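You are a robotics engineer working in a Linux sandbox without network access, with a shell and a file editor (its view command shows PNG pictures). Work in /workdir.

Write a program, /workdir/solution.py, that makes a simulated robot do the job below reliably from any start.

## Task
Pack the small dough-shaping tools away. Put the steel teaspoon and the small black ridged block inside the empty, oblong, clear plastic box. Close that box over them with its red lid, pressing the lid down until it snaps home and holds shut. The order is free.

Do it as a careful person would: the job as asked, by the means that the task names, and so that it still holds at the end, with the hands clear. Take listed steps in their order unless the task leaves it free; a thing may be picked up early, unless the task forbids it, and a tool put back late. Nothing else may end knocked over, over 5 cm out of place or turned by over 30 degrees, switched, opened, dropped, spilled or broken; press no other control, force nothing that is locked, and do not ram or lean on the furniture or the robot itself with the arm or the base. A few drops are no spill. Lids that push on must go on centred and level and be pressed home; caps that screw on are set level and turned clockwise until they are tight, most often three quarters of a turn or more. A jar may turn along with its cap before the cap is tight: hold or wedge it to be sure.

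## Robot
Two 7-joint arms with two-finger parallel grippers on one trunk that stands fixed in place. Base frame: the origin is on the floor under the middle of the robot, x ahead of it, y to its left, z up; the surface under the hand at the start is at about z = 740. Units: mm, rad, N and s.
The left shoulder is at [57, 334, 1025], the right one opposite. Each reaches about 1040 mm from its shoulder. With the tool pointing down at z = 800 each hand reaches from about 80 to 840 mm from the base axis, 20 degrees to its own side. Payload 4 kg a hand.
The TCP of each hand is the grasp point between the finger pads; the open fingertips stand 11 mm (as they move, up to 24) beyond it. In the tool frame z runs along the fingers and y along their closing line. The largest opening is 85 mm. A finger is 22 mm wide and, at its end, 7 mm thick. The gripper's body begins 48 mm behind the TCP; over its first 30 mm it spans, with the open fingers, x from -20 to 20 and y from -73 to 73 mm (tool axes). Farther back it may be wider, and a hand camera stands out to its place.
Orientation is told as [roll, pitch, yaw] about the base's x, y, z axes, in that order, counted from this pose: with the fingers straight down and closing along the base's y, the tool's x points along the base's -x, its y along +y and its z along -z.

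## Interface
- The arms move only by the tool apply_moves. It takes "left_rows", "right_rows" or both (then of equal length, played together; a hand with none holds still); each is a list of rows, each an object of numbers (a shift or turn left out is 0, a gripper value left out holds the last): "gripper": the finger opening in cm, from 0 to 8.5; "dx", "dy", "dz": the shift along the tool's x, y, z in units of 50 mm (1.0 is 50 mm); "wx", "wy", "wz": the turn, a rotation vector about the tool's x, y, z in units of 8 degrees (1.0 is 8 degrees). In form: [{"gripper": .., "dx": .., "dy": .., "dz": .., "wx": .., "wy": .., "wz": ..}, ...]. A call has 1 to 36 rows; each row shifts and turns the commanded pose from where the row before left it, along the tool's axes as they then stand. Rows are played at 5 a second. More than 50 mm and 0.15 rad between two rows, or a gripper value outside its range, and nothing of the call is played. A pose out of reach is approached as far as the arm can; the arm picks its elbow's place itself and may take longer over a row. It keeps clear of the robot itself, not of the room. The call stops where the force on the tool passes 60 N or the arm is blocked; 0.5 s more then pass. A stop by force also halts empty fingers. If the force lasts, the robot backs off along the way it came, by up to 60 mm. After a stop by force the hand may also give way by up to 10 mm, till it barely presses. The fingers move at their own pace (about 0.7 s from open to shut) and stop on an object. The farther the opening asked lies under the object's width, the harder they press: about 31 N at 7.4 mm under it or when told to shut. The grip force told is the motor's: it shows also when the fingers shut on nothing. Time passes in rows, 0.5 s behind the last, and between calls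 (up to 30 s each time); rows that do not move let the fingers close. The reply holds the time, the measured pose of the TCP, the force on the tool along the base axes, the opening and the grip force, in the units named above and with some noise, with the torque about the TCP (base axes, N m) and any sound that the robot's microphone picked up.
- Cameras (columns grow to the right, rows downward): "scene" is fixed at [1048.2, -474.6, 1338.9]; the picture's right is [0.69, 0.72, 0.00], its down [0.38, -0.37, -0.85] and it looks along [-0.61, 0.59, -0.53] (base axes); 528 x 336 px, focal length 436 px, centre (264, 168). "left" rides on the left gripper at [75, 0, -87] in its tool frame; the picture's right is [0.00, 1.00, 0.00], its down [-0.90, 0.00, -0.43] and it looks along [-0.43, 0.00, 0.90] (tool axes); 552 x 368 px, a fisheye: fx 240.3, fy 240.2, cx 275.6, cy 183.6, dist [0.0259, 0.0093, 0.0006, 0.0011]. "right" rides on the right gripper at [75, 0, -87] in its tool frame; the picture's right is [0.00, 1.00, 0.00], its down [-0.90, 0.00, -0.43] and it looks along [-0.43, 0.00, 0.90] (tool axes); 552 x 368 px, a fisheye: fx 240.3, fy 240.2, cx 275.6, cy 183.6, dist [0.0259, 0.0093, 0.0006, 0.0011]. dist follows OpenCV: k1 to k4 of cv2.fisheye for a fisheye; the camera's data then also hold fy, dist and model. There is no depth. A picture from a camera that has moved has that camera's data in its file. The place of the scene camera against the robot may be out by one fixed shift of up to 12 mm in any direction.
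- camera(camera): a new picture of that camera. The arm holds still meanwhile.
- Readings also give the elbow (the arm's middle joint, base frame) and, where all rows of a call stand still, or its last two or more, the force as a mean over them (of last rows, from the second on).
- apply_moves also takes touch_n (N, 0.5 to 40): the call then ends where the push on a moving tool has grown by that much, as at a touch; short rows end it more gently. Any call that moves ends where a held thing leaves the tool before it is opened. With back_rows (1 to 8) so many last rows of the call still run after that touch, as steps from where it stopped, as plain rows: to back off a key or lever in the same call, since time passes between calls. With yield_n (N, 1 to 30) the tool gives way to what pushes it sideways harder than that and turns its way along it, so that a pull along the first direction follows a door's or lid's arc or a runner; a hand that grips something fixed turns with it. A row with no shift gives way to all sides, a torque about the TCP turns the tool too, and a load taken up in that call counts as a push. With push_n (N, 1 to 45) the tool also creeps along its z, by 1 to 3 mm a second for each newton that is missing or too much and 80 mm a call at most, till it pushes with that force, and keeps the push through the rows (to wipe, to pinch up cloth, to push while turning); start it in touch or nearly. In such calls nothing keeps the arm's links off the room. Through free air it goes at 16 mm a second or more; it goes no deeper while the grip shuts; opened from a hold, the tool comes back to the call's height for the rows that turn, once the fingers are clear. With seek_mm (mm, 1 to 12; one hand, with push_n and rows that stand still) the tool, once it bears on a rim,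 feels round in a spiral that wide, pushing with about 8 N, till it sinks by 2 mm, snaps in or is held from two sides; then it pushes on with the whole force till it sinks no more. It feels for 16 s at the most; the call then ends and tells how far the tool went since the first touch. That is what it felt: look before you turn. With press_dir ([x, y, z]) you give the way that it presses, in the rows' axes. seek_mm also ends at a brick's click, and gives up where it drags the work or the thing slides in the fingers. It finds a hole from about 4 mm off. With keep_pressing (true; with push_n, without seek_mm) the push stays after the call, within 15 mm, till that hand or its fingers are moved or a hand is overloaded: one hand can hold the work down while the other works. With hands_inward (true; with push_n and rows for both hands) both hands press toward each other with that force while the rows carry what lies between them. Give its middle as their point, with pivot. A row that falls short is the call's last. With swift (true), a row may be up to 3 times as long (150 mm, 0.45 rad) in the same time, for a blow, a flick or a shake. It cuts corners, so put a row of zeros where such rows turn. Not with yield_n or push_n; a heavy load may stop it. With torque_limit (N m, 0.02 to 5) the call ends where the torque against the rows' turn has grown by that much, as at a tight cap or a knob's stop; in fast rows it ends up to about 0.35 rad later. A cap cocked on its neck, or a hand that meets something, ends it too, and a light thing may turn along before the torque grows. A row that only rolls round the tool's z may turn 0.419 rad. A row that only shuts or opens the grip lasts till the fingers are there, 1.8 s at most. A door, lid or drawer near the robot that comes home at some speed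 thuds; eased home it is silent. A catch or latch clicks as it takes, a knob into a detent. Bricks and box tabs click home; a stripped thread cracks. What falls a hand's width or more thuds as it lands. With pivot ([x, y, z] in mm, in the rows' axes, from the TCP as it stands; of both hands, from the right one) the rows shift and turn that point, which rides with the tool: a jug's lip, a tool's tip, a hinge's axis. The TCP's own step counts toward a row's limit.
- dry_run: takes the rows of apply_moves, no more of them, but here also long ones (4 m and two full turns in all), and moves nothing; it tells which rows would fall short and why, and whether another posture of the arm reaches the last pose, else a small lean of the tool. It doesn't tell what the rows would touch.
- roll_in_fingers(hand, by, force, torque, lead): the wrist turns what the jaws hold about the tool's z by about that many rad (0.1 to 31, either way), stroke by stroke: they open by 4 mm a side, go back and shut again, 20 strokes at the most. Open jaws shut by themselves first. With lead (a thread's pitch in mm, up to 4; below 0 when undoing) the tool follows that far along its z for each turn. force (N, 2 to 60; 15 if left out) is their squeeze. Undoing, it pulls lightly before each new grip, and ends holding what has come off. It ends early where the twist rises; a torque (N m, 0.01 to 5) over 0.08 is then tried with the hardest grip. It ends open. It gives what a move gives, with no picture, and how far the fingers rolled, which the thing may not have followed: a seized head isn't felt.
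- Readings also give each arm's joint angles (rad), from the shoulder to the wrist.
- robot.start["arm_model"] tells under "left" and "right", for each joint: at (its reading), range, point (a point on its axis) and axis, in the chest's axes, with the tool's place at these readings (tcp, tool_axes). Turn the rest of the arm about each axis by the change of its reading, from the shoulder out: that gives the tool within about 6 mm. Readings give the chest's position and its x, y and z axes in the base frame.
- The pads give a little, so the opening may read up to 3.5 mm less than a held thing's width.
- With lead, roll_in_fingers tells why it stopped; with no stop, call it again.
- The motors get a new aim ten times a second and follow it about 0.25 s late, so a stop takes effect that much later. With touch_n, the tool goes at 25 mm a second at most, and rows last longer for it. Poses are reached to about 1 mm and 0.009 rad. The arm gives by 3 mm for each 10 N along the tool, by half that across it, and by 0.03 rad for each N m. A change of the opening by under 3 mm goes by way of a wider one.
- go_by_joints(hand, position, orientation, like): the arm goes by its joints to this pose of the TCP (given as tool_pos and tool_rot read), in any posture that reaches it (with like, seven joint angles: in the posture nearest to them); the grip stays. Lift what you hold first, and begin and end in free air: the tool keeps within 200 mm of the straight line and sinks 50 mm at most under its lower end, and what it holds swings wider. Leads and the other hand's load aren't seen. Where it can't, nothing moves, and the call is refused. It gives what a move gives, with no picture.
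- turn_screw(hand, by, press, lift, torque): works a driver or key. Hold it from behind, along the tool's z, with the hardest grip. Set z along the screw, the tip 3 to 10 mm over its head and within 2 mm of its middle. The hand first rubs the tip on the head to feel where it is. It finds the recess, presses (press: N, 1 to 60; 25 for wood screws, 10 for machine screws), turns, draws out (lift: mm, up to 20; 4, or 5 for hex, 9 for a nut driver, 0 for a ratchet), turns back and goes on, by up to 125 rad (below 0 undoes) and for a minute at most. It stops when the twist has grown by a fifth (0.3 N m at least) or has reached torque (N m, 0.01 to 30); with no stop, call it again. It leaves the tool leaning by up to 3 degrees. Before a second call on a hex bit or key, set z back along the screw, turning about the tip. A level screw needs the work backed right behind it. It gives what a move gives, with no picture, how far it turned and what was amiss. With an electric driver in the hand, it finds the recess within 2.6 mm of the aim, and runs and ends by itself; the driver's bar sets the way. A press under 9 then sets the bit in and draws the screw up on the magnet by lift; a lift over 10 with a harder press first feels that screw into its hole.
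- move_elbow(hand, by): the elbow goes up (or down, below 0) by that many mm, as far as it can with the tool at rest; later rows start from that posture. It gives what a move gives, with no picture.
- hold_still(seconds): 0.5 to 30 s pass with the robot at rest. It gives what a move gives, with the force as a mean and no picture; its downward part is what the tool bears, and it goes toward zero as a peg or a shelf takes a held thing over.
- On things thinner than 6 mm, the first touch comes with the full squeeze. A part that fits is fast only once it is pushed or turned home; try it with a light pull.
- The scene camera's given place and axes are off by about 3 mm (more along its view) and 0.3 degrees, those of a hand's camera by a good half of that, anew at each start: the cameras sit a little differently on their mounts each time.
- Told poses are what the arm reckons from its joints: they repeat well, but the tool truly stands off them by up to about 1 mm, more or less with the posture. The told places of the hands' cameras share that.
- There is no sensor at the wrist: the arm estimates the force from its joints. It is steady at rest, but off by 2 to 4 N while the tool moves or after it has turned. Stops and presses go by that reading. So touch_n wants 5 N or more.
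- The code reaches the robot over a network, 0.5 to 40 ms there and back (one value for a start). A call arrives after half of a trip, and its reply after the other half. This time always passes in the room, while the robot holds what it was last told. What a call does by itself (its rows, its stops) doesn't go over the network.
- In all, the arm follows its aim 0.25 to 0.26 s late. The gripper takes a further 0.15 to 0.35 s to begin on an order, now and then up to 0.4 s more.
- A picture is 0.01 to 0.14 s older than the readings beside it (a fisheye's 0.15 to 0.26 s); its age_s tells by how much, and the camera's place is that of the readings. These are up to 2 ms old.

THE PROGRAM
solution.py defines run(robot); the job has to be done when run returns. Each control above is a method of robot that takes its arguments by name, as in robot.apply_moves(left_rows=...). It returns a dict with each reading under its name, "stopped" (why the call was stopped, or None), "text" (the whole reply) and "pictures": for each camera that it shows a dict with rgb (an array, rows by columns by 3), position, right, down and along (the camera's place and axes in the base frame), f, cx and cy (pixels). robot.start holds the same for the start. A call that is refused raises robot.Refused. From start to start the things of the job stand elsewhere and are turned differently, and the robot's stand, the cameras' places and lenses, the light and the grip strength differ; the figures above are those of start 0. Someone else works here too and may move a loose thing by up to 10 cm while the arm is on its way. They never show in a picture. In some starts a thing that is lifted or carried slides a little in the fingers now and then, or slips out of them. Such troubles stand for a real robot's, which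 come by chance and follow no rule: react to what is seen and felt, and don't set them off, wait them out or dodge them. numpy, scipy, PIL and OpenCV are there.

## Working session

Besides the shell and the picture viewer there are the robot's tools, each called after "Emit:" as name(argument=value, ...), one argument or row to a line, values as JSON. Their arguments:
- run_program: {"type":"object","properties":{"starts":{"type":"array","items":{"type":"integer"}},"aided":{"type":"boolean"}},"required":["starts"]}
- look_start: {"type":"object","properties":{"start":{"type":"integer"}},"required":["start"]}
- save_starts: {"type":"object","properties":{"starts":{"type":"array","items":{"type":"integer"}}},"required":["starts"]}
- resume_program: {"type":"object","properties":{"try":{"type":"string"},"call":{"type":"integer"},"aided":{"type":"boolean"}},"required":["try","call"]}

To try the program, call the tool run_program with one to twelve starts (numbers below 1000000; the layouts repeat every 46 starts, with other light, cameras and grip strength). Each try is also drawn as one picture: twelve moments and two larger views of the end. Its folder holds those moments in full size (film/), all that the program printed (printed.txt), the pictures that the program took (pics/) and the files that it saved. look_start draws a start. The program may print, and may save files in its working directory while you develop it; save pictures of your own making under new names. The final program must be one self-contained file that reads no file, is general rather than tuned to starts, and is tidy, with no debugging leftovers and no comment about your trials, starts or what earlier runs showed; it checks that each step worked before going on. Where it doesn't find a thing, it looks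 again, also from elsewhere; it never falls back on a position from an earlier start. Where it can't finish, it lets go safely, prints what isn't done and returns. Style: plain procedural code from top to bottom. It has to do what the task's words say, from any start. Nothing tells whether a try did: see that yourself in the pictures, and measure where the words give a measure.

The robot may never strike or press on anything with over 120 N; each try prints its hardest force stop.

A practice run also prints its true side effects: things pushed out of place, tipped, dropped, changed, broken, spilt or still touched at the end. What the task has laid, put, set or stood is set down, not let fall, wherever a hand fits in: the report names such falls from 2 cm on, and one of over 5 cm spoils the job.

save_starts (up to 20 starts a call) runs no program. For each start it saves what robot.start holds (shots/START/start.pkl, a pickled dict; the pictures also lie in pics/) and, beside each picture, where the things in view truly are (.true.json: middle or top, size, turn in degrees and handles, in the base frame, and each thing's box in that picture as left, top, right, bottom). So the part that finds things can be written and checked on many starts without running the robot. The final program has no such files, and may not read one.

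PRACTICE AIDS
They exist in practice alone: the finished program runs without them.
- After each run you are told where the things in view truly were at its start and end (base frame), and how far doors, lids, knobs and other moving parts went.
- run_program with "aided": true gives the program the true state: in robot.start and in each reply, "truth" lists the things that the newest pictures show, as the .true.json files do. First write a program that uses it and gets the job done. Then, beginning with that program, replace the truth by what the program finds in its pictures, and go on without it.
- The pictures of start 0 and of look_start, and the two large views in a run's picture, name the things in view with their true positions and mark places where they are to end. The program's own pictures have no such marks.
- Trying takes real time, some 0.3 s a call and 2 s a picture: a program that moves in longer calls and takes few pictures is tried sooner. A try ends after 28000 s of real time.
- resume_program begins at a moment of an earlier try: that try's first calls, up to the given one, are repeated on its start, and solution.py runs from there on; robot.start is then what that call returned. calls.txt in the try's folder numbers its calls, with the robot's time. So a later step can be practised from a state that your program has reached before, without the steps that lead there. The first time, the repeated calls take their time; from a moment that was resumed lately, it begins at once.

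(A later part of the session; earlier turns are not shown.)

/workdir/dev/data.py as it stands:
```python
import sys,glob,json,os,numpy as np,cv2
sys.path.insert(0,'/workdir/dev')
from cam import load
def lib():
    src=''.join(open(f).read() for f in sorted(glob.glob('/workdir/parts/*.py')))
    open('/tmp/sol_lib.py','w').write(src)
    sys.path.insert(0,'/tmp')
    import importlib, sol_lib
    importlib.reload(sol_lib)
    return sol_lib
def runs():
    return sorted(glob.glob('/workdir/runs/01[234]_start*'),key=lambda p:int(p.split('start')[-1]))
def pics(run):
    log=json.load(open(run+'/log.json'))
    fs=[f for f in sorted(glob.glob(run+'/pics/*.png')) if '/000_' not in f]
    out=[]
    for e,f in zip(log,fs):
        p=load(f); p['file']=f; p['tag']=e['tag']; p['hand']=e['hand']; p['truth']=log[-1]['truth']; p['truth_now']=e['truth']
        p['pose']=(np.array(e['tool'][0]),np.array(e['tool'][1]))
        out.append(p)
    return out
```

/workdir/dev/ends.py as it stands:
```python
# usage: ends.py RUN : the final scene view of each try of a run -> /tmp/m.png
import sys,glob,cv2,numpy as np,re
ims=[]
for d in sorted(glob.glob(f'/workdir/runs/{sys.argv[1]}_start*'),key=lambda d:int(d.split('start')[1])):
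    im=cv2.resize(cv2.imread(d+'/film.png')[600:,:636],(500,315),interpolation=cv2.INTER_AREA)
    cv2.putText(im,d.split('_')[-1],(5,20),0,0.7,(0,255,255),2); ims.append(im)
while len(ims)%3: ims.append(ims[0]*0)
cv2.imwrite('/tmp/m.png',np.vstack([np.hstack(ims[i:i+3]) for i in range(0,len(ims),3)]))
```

View /tmp/a.png

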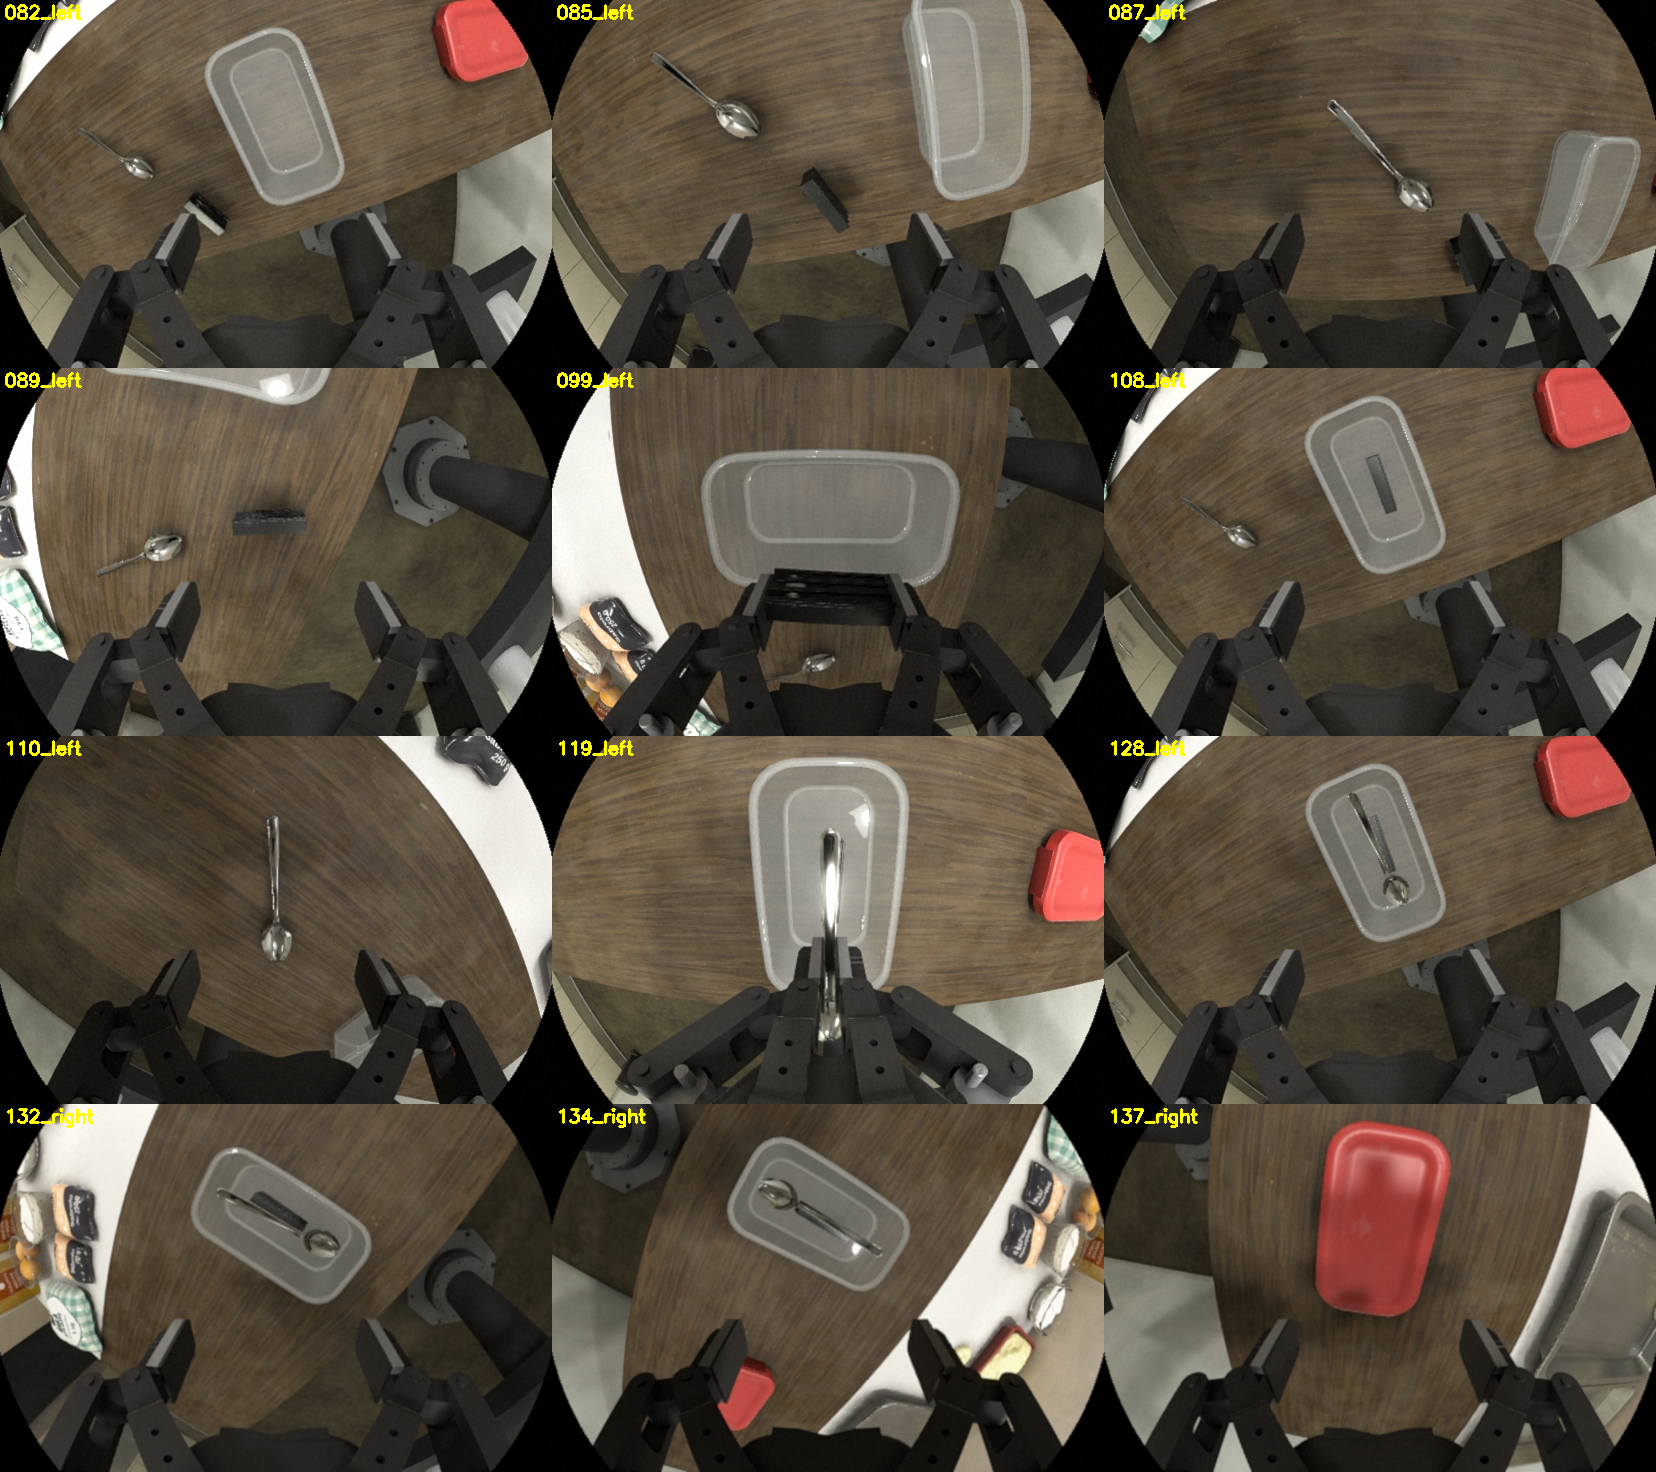

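Emit:
run_program(
  starts=[177,178,179,180,181,182,183,184,185,186,188,189],
)

```text
start 177: the program ran to its end; ended at 355 s after 199 calls; force stops 0; side effects: none; picture: runs/078_start177/film.png
truly, at the start (base frame, mm): teaspoon middle [901.0, 142.0, 747.0], turned 3.0 degrees; food box top [772.0, 26.0, 744.0], turned 148.0 degrees; small ridged block middle [775.0, 465.0, 746.0], turned 29.0 degrees; food box middle [772.0, 26.0, 770.0], turned 148.0 degrees; lid middle [780.0, -220.0, 753.0], turned -90.0 degrees
truly, at the end (base frame, mm): food box top [765.0, 17.0, 744.0], turned 148.0 degrees; small ridged block middle [774.0, 11.0, 750.0], turned -33.0 degrees; food box middle [765.0, 17.0, 770.0], turned 148.0 degrees
While putting the spoon and the block in the box: the fingertips missed the block
While putting the spoon and the block in the box: the left hand stopped short: stopped in row 10 (left hand): the held thing left the tool; the commanded pose is now the measured one

start 178: the program ran to its end; ended at 291 s after 149 calls; force stops 0; side effects: none; picture: runs/078_start178/film.png
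truly, at the start (base frame, mm): teaspoon middle [766.0, 481.0, 747.0], turned -1.0 degrees; food box top [812.0, -86.0, 744.0], turned 90.0 degrees; small ridged block middle [960.0, 141.0, 746.0], turned -5.0 degrees; food box middle [812.0, -86.0, 770.0], turned 90.0 degrees
truly, at the end (base frame, mm): teaspoon middle [798.0, -83.0, 751.0], turned -87.0 degrees; food box top [803.0, -82.0, 744.0], turned 94.0 degrees; small ridged block middle [817.0, -70.0, 750.0], turned -89.0 degrees; food box middle [803.0, -82.0, 770.0], turned 94.0 degrees

start 179: the program ran to its end; ended at 273 s after 145 calls; force stops 0; side effects: none; picture: runs/078_start179/film.png
truly, at the start (base frame, mm): teaspoon middle [766.0, 233.0, 747.0], turned 20.0 degrees; food box top [688.0, 19.0, 744.0], turned 139.0 degrees; small ridged block middle [998.0, 37.0, 746.0], turned -172.0 degrees; food box middle [688.0, 19.0, 770.0], turned 139.0 degrees
truly, at the end (base frame, mm): teaspoon middle [692.0, 15.0, 751.0], turned -44.0 degrees; food box top [694.0, 16.0, 744.0], turned 140.0 degrees; food box middle [694.0, 16.0, 770.0], turned 140.0 degrees
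While putting the spoon and the block in the box: the left hand stopped short: stopped in row 9 (left hand): the held thing left the tool; the commanded pose is now the measured one

start 180: the program ran to its end; ended at 374 s after 204 calls; force stops 0; side effects: none; picture: runs/078_start180/film.png
truly, at the start (base frame, mm): teaspoon middle [700.0, 436.0, 747.0], turned -129.0 degrees; food box top [627.0, 187.0, 744.0], turned 30.0 degrees; small ridged block middle [854.0, 216.0, 746.0], turned 69.0 degrees; food box middle [627.0, 187.0, 770.0], turned 30.0 degrees; lid middle [730.0, -220.0, 753.0], turned -90.0 degrees
truly, at the end (base frame, mm): teaspoon middle [626.0, 195.0, 751.0], turned -149.0 degrees; food box top [629.0, 190.0, 744.0], turned 30.0 degrees; small ridged block middle [642.0, 183.0, 750.0], turned 26.0 degrees; food box middle [629.0, 190.0, 770.0], turned 30.0 degrees; lid middle [629.0, 190.0, 799.0], turned 30.0 degrees
While putting the spoon and the block in the box: the spoon did not go down into the box
While shutting the box: the right hand stopped short: stopped in row 7 (right hand): the held thing left the tool; the commanded pose is now the measured one
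While shutting the box: the right hand stopped short: stopped in row 16 (right hand): the held thing left the tool; the commanded pose is now the measured one

start 181: the program ran to its end; ended at 193 s after 95 calls; force stops 0; side effects: none; picture: runs/078_start181/film.png
truly, at the start (base frame, mm): teaspoon middle [684.0, 369.0, 747.0], turned 38.0 degrees; food box top [687.0, 29.0, 744.0], turned 71.0 degrees; small ridged block middle [703.0, 158.0, 746.0], turned 6.0 degrees; food box middle [687.0, 29.0, 770.0], turned 71.0 degrees; lid middle [680.0, -220.0, 753.0], turned -90.0 degrees
truly, at the end (base frame, mm): teaspoon middle [686.0, 35.0, 760.0], turned -107.0 degrees; food box top [687.0, 36.0, 744.0], turned 72.0 degrees; food box middle [687.0, 36.0, 770.0], turned 72.0 degrees; lid middle [687.0, 36.0, 799.0], turned 73.0 degrees

start 182: the program ran to its end; ended at 214 s after 109 calls; force stops 0; side effects: none; picture: runs/078_start182/film.png
truly, at the start (base frame, mm): teaspoon middle [707.0, 112.0, 747.0], turned 179.0 degrees; food box top [737.0, -58.0, 744.0], turned 44.0 degrees; small ridged block middle [871.0, 238.0, 746.0], turned -167.0 degrees; food box middle [737.0, -58.0, 770.0], turned 44.0 degrees
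truly, at the end (base frame, mm): teaspoon middle [745.0, -56.0, 751.0], turned -136.0 degrees; food box top [743.0, -54.0, 744.0], turned 44.0 degrees; small ridged block middle [754.0, -66.0, 757.0], turned -130.0 degrees; food box middle [743.0, -54.0, 770.0], turned 44.0 degrees; lid middle [743.0, -54.0, 799.0], turned 43.0 degrees

start 183: the program ran to its end; ended at 280 s after 153 calls; force stops 0; side effects: none; picture: runs/078_start183/film.png
truly, at the start (base frame, mm): teaspoon middle [772.0, 443.0, 747.0], turned -45.0 degrees; food box top [930.0, 80.0, 744.0], turned -28.0 degrees; small ridged block middle [778.0, 283.0, 746.0], turned -140.0 degrees; food box middle [930.0, 80.0, 770.0], turned -28.0 degrees; lid middle [730.0, -170.0, 753.0], turned -90.0 degrees
truly, at the end (base frame, mm): food box middle [923.0, 83.0, 770.0], turned -29.0 degrees
While putting the spoon and the block in the box: the left hand stopped short: stopped in row 10 (left hand): the held thing left the tool; the commanded pose is now the measured one

start 184: the program ran to its end; ended at 220 s after 115 calls; force stops 0; side effects: none; picture: runs/078_start184/film.png
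truly, at the start (base frame, mm): teaspoon middle [714.0, 323.0, 747.0], turned -166.0 degrees; food box top [695.0, 55.0, 744.0], turned 147.0 degrees; small ridged block middle [591.0, 205.0, 746.0], turned 74.0 degrees; food box middle [695.0, 55.0, 770.0], turned 147.0 degrees; lid middle [680.0, -220.0, 753.0], turned -90.0 degrees
truly, at the end (base frame, mm): teaspoon middle [704.0, 54.0, 757.0], turned 145.0 degrees; food box top [703.0, 52.0, 744.0], turned 147.0 degrees; small ridged block middle [707.0, 50.0, 750.0], turned 144.0 degrees; food box middle [703.0, 52.0, 770.0], turned 147.0 degrees; lid middle [703.0, 52.0, 799.0], turned -33.0 degrees
While putting the spoon and the block in the box: the block is not in the grip, which reads 0.0 mm

start 185: the program ran to its end; ended at 199 s after 96 calls; force stops 0; side effects: none; picture: runs/078_start185/film.png
truly, at the start (base frame, mm): teaspoon middle [728.0, 209.0, 747.0], turned 90.0 degrees; food box top [623.0, 20.0, 744.0], turned -101.0 degrees; small ridged block middle [630.0, 249.0, 746.0], turned -102.0 degrees; food box middle [623.0, 20.0, 770.0], turned -101.0 degrees; lid middle [730.0, -220.0, 753.0], turned -90.0 degrees
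truly, at the end (base frame, mm): food box top [628.0, 24.0, 744.0], turned -102.0 degrees; food box middle [628.0, 24.0, 770.0], turned -102.0 degrees; lid middle [628.0, 24.0, 799.0], turned 79.0 degrees

start 186: the program ran to its end; ended at 254 s after 129 calls; force stops 0; side effects: none; picture: runs/078_start186/film.png
truly, at the start (base frame, mm): teaspoon middle [796.0, 145.0, 747.0], turned -128.0 degrees; food box top [620.0, -25.0, 744.0], turned 106.0 degrees; small ridged block middle [871.0, -193.0, 746.0], turned -80.0 degrees; food box middle [620.0, -25.0, 770.0], turned 106.0 degrees; lid middle [730.0, -270.0, 753.0], turned -90.0 degrees
truly, at the end (base frame, mm): teaspoon middle [619.0, -17.0, 760.0], turned 103.0 degrees; food box top [618.0, -19.0, 744.0], turned 106.0 degrees; small ridged block middle [625.0, -15.0, 750.0], turned -74.0 degrees; food box middle [618.0, -19.0, 770.0], turned 106.0 degrees; lid middle [618.0, -19.0, 799.0], turned 107.0 degrees
While putting the spoon and the block in the box: the spoon is not in the grip, which reads 0.0 mm

start 188: the program ran to its end; ended at 209 s after 108 calls; force stops 0; side effects: none; picture: runs/078_start188/film.png
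truly, at the start (base frame, mm): teaspoon middle [767.0, 465.0, 747.0], turned 56.0 degrees; food box top [729.0, 127.0, 744.0], turned -104.0 degrees; small ridged block middle [881.0, 311.0, 746.0], turned -75.0 degrees; food box middle [729.0, 127.0, 770.0], turned -104.0 degrees
truly, at the end (base frame, mm): teaspoon middle [729.0, 118.0, 759.0], turned -104.0 degrees; food box top [728.0, 119.0, 744.0], turned -104.0 degrees; food box middle [728.0, 119.0, 770.0], turned -104.0 degrees; lid middle [728.0, 119.0, 799.0], turned -104.0 degrees

start 189: the program ran to its end; ended at 223 s after 115 calls; force stops 0; side effects: none; picture: runs/078_start189/film.png
truly, at the start (base frame, mm): teaspoon middle [730.0, 276.0, 747.0], turned 23.0 degrees; food box top [735.0, 80.0, 744.0], turned -153.0 degrees; small ridged block middle [587.0, 250.0, 746.0], turned -8.0 degrees; food box middle [735.0, 80.0, 770.0], turned -153.0 degrees; lid middle [730.0, -220.0, 753.0], turned -90.0 degrees
truly, at the end (base frame, mm): teaspoon middle [739.0, 88.0, 760.0], turned 25.0 degrees; food box top [739.0, 84.0, 744.0], turned -153.0 degrees; small ridged block middle [745.0, 84.0, 750.0], turned 28.0 degrees; food box middle [739.0, 84.0, 770.0], turned -153.0 degrees; lid middle [739.0, 84.0, 799.0], turned 27.0 degrees
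While putting the spoon and the block in the box: the block is not in the grip, which reads 0.0 mm
```

```bash
cd /workdir; python dev/ends.py 078; python dev/inside.py 078
```

```text
(no output)
```

View /tmp/m.png

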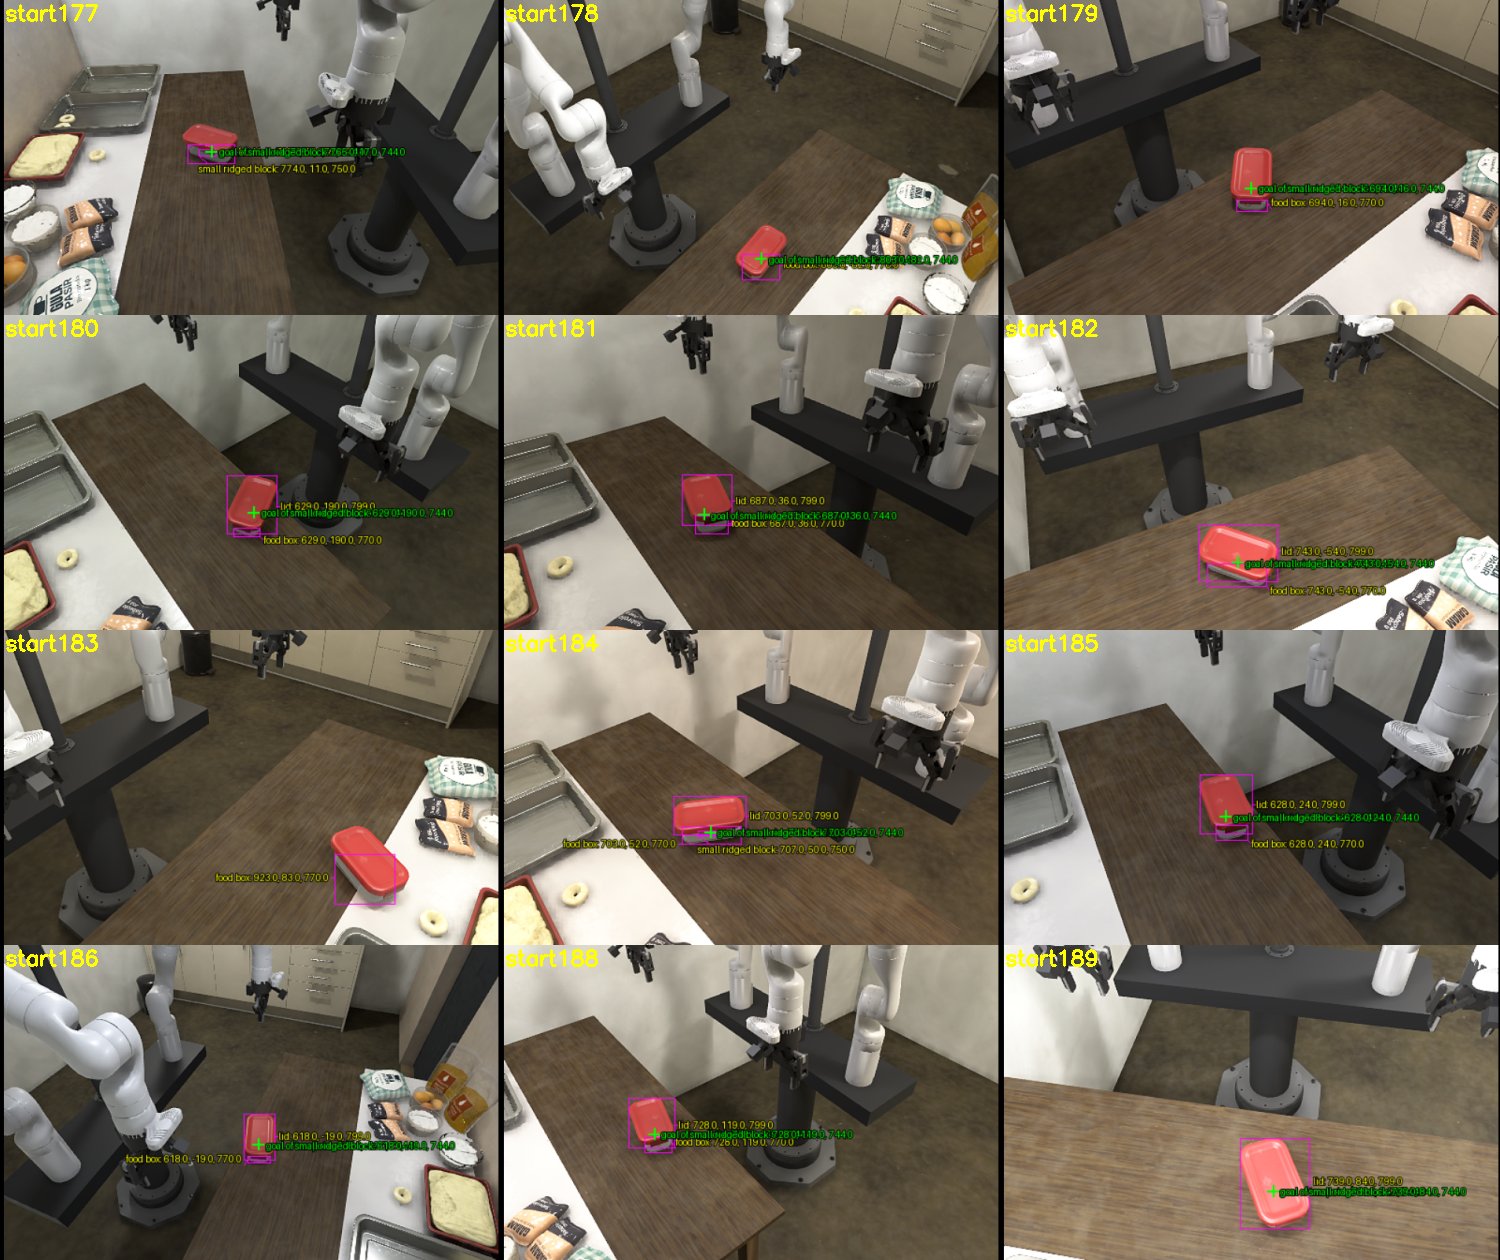

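View /tmp/m2.png

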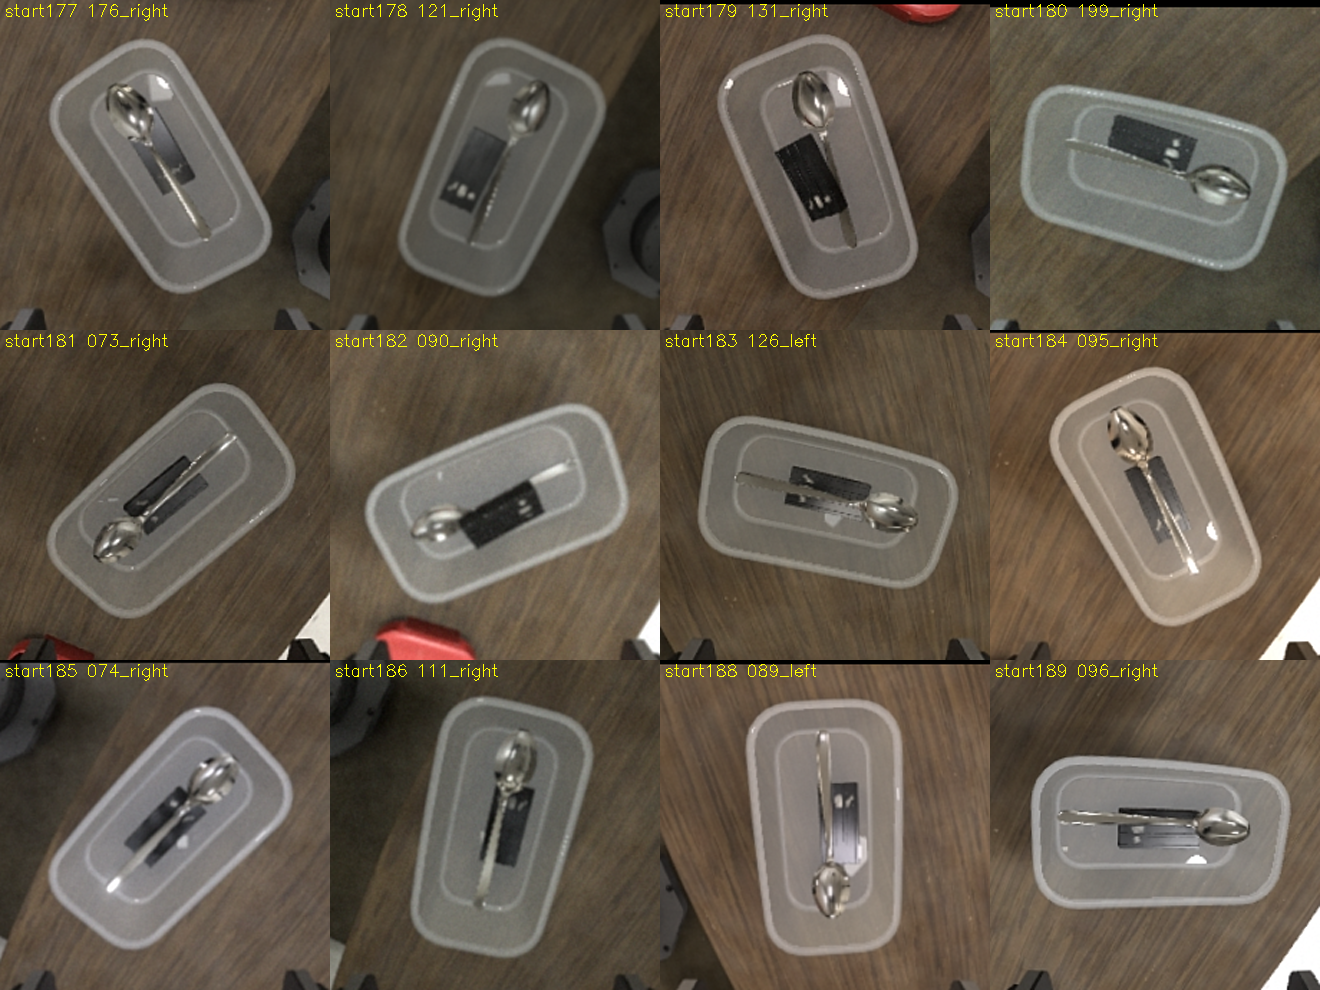

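```bash
cd /workdir; for s in 177 178 179 183; do echo == $s; grep -n -i -E "click|snap|sound" runs/078_start$s/calls.txt | cut -c1-220 | tail -3; done; head -3 runs/078_start177/calls.txt | cut -c1-200; echo; cmp solution.py solution_final_077.py && echo same; grep -n -i -E "open\(|pickle|truth|debug|imwrite|np\.save|start [0-9]|TODO" solution.py; grep -n -i -E "click|snap" solution.py; sed -n '/^def run/,$p' solution.py
```

```text
== 177
== 178
== 179
== 183
1 6.0 s apply_moves
2 11.9 s apply_moves
3 11.9 s camera

same
1:"""Pack the teaspoon and the ridged block into the clear box and snap its red lid shut.
180:    state["snapped"] |= "snap" in reply["text"]
628:def snapshot(hand):
635:    picture = snapshot(hand)
746:    found, share = fit_edges("box", snapshot(hand), box)
754:    picture, tool = snapshot(hand), measured(hand)
1378:    state["snapped"] = False
1429:    """Press on the middle of the lid, harder and harder. True if it snaps home."""
1433:        if state["snapped"]:
1436:    return state["snapped"]
1445:    raise Setback("the lid did not snap")
1498:    """One round at shutting the box; True once the lid has snapped home."""
1560:                  "packed": [], "held": None, "snapped": False, "lid lies": "top up", "doubted": [],
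def run(robot):
    chest = np.array(robot.start["chest position"])
    state.update({"robot": robot, "reply": robot.start, "things": {}, "unsure": True, "tint": {},
                  "packed": [], "held": None, "snapped": False, "lid lies": "top up", "doubted": [],
                  "taken": set(), "searches": {}, "to rake": set(), "rim tries": 0,
                  "busy": set(HANDS), "opening": dict.fromkeys(HANDS, OPEN),
                  "shoulder": {hand: chest + robot.start["arm_model"][hand]["point"][1] for hand in HANDS}})
    state["aim"] = {hand: measured(hand) for hand in HANDS}
    to_do = {"putting the spoon and the block in the box": pack_tools,
             "shutting the box": shut_box,
             "sliding the box back": return_box}
    for name, step in list(to_do.items()):
        if not persist(name, step):
            print("Not done:", "; ".join(to_do))
            break
        del to_do[name]
    state["unsure"] = False
    persist("drawing the hands back", put_hands_away)
```

```bash
cd /workdir; sed -n 1426,1447p solution.py; sed -n 1495,1556p solution.py; grep -L "Not done" runs/077_start*/printed.txt runs/078_start*/printed.txt | wc -l; for f in runs/077_start*/printed.txt runs/078_start*/printed.txt; do [ -s $f ] && { echo "== $f"; cut -c1-170 $f; }; done
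```

```text
def press_lid():
    """Press on the middle of the lid, harder and harder. True if it snaps home."""
    hand, pose = touch("lid", np.zeros(3))
    for depth in (8, 14, 20, 26):
        follow(hand, [raised(pose, -depth)], step=3.0)
        if state["snapped"]:
            break
    rise(hand)
    return state["snapped"]


def take_lid_off():
    """Lift a lid that sits badly off the box, and lay it back on the table."""
    hand, home = state["lid home"]
    measure(hand, "lid")
    take_lid(hand)
    state["held"]["home"] = home
    raise Setback("the lid did not snap")




def shut_box():
    """One round at shutting the box; True once the lid has snapped home."""
    if not lid_is_on():
        able = [hand for hand in hands_for("lid") if can_take_lid(hand, state["things"]["lid"])]
        if lid_leans():
            rearrange(["lid"])
        elif state["lid lies"] == "unknown" and pressing_plan("lid", np.zeros(3)):
            feel_lid()
        elif state["lid lies"] == "upturned":
            turn_lid_over()
        elif able:
            lay_lid(able[-1])
        elif swinging_plan():
            swing_lid(*swinging_plan())
        else:
            rearrange(["lid"])
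    elif look_closely(nearest_hand("lid"), "lid") and lid_is_on():
        if press_lid():
            return True
        take_lid_off()
    return False


def return_box():
    """One round at sliding the shut box back to where it first stood; True once it is there."""
    if not look_closely(nearest_hand("lid"), "lid"):
        return False
    way_back = (state["box home"] - state["things"]["lid"][0]) * [1, 1, 0]
    distance = np.linalg.norm(way_back)
    if distance >= 25:
        shift_thing("lid", way_back * (1 - 10 / distance))
    return distance < 25


def persist(name, step):
    """Go through the rounds of a step, taking stock after each setback. True once the step is done."""
    setbacks = 0
    for _ in range(35):
        try:
            if state["unsure"]:
                take_stock()
                state["unsure"] = False
            if step():
                return True
        except (Setback, state["robot"].Refused) as setback:
            print(f"While {name}: {setback}")
            let_go()
            state["unsure"] = True
            setbacks += 1
            if setbacks == 10:
                break
    return False


def put_hands_away():
    for hand in list(state["busy"]):
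        rest(hand)
    return True


24
== runs/077_start259/printed.txt
While putting the spoon and the block in the box: the left hand stopped short: stopped in row 8 (left hand): the held thing left the tool; the commanded pose is now the m
== runs/077_start265/printed.txt
While putting the spoon and the block in the box: the left hand stopped short: stopped in row 14 (left hand): the held thing left the tool; the commanded pose is now the 
== runs/077_start266/printed.txt
While putting the spoon and the block in the box: the fingers landed on the box
While putting the spoon and the block in the box: the spoon is not in the grip, which reads 0.0 mm
== runs/077_start267/printed.txt
While putting the spoon and the block in the box: the box is not where it was
While putting the spoon and the block in the box: the left hand stopped short: stopped in row 5 (left hand): the held thing left the tool; the commanded pose is now the m
== runs/077_start279/printed.txt
While putting the spoon and the block in the box: the block is out of sight
== runs/077_start285/printed.txt
While putting the spoon and the block in the box: the box is not where it was
== runs/077_start286/printed.txt
While putting the spoon and the block in the box: the spoon is not in the grip, which reads 6.7 mm
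== runs/078_start177/printed.txt
While putting the spoon and the block in the box: the fingertips missed the block
While putting the spoon and the block in the box: the left hand stopped short: stopped in row 10 (left hand): the held thing left the tool; the commanded pose is now the 
== runs/078_start179/printed.txt
While putting the spoon and the block in the box: the left hand stopped short: stopped in row 9 (left hand): the held thing left the tool; the commanded pose is now the m
== runs/078_start180/printed.txt
While putting the spoon and the block in the box: the spoon did not go down into the box
While shutting the box: the right hand stopped short: stopped in row 7 (right hand): the held thing left the tool; the commanded pose is now the measured one
While shutting the box: the right hand stopped short: stopped in row 16 (right hand): the held thing left the tool; the commanded pose is now the measured one
== runs/078_start183/printed.txt
While putting the spoon and the block in the box: the left hand stopped short: stopped in row 10 (left hand): the held thing left the tool; the commanded pose is now the 
== runs/078_start184/printed.txt
While putting the spoon and the block in the box: the block is not in the grip, which reads 0.0 mm
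== runs/078_start186/printed.txt
While putting the spoon and the block in the box: the spoon is not in the grip, which reads 0.0 mm
== runs/078_start189/printed.txt
While putting the spoon and the block in the box: the block is not in the grip, which reads 0.0 mm
```

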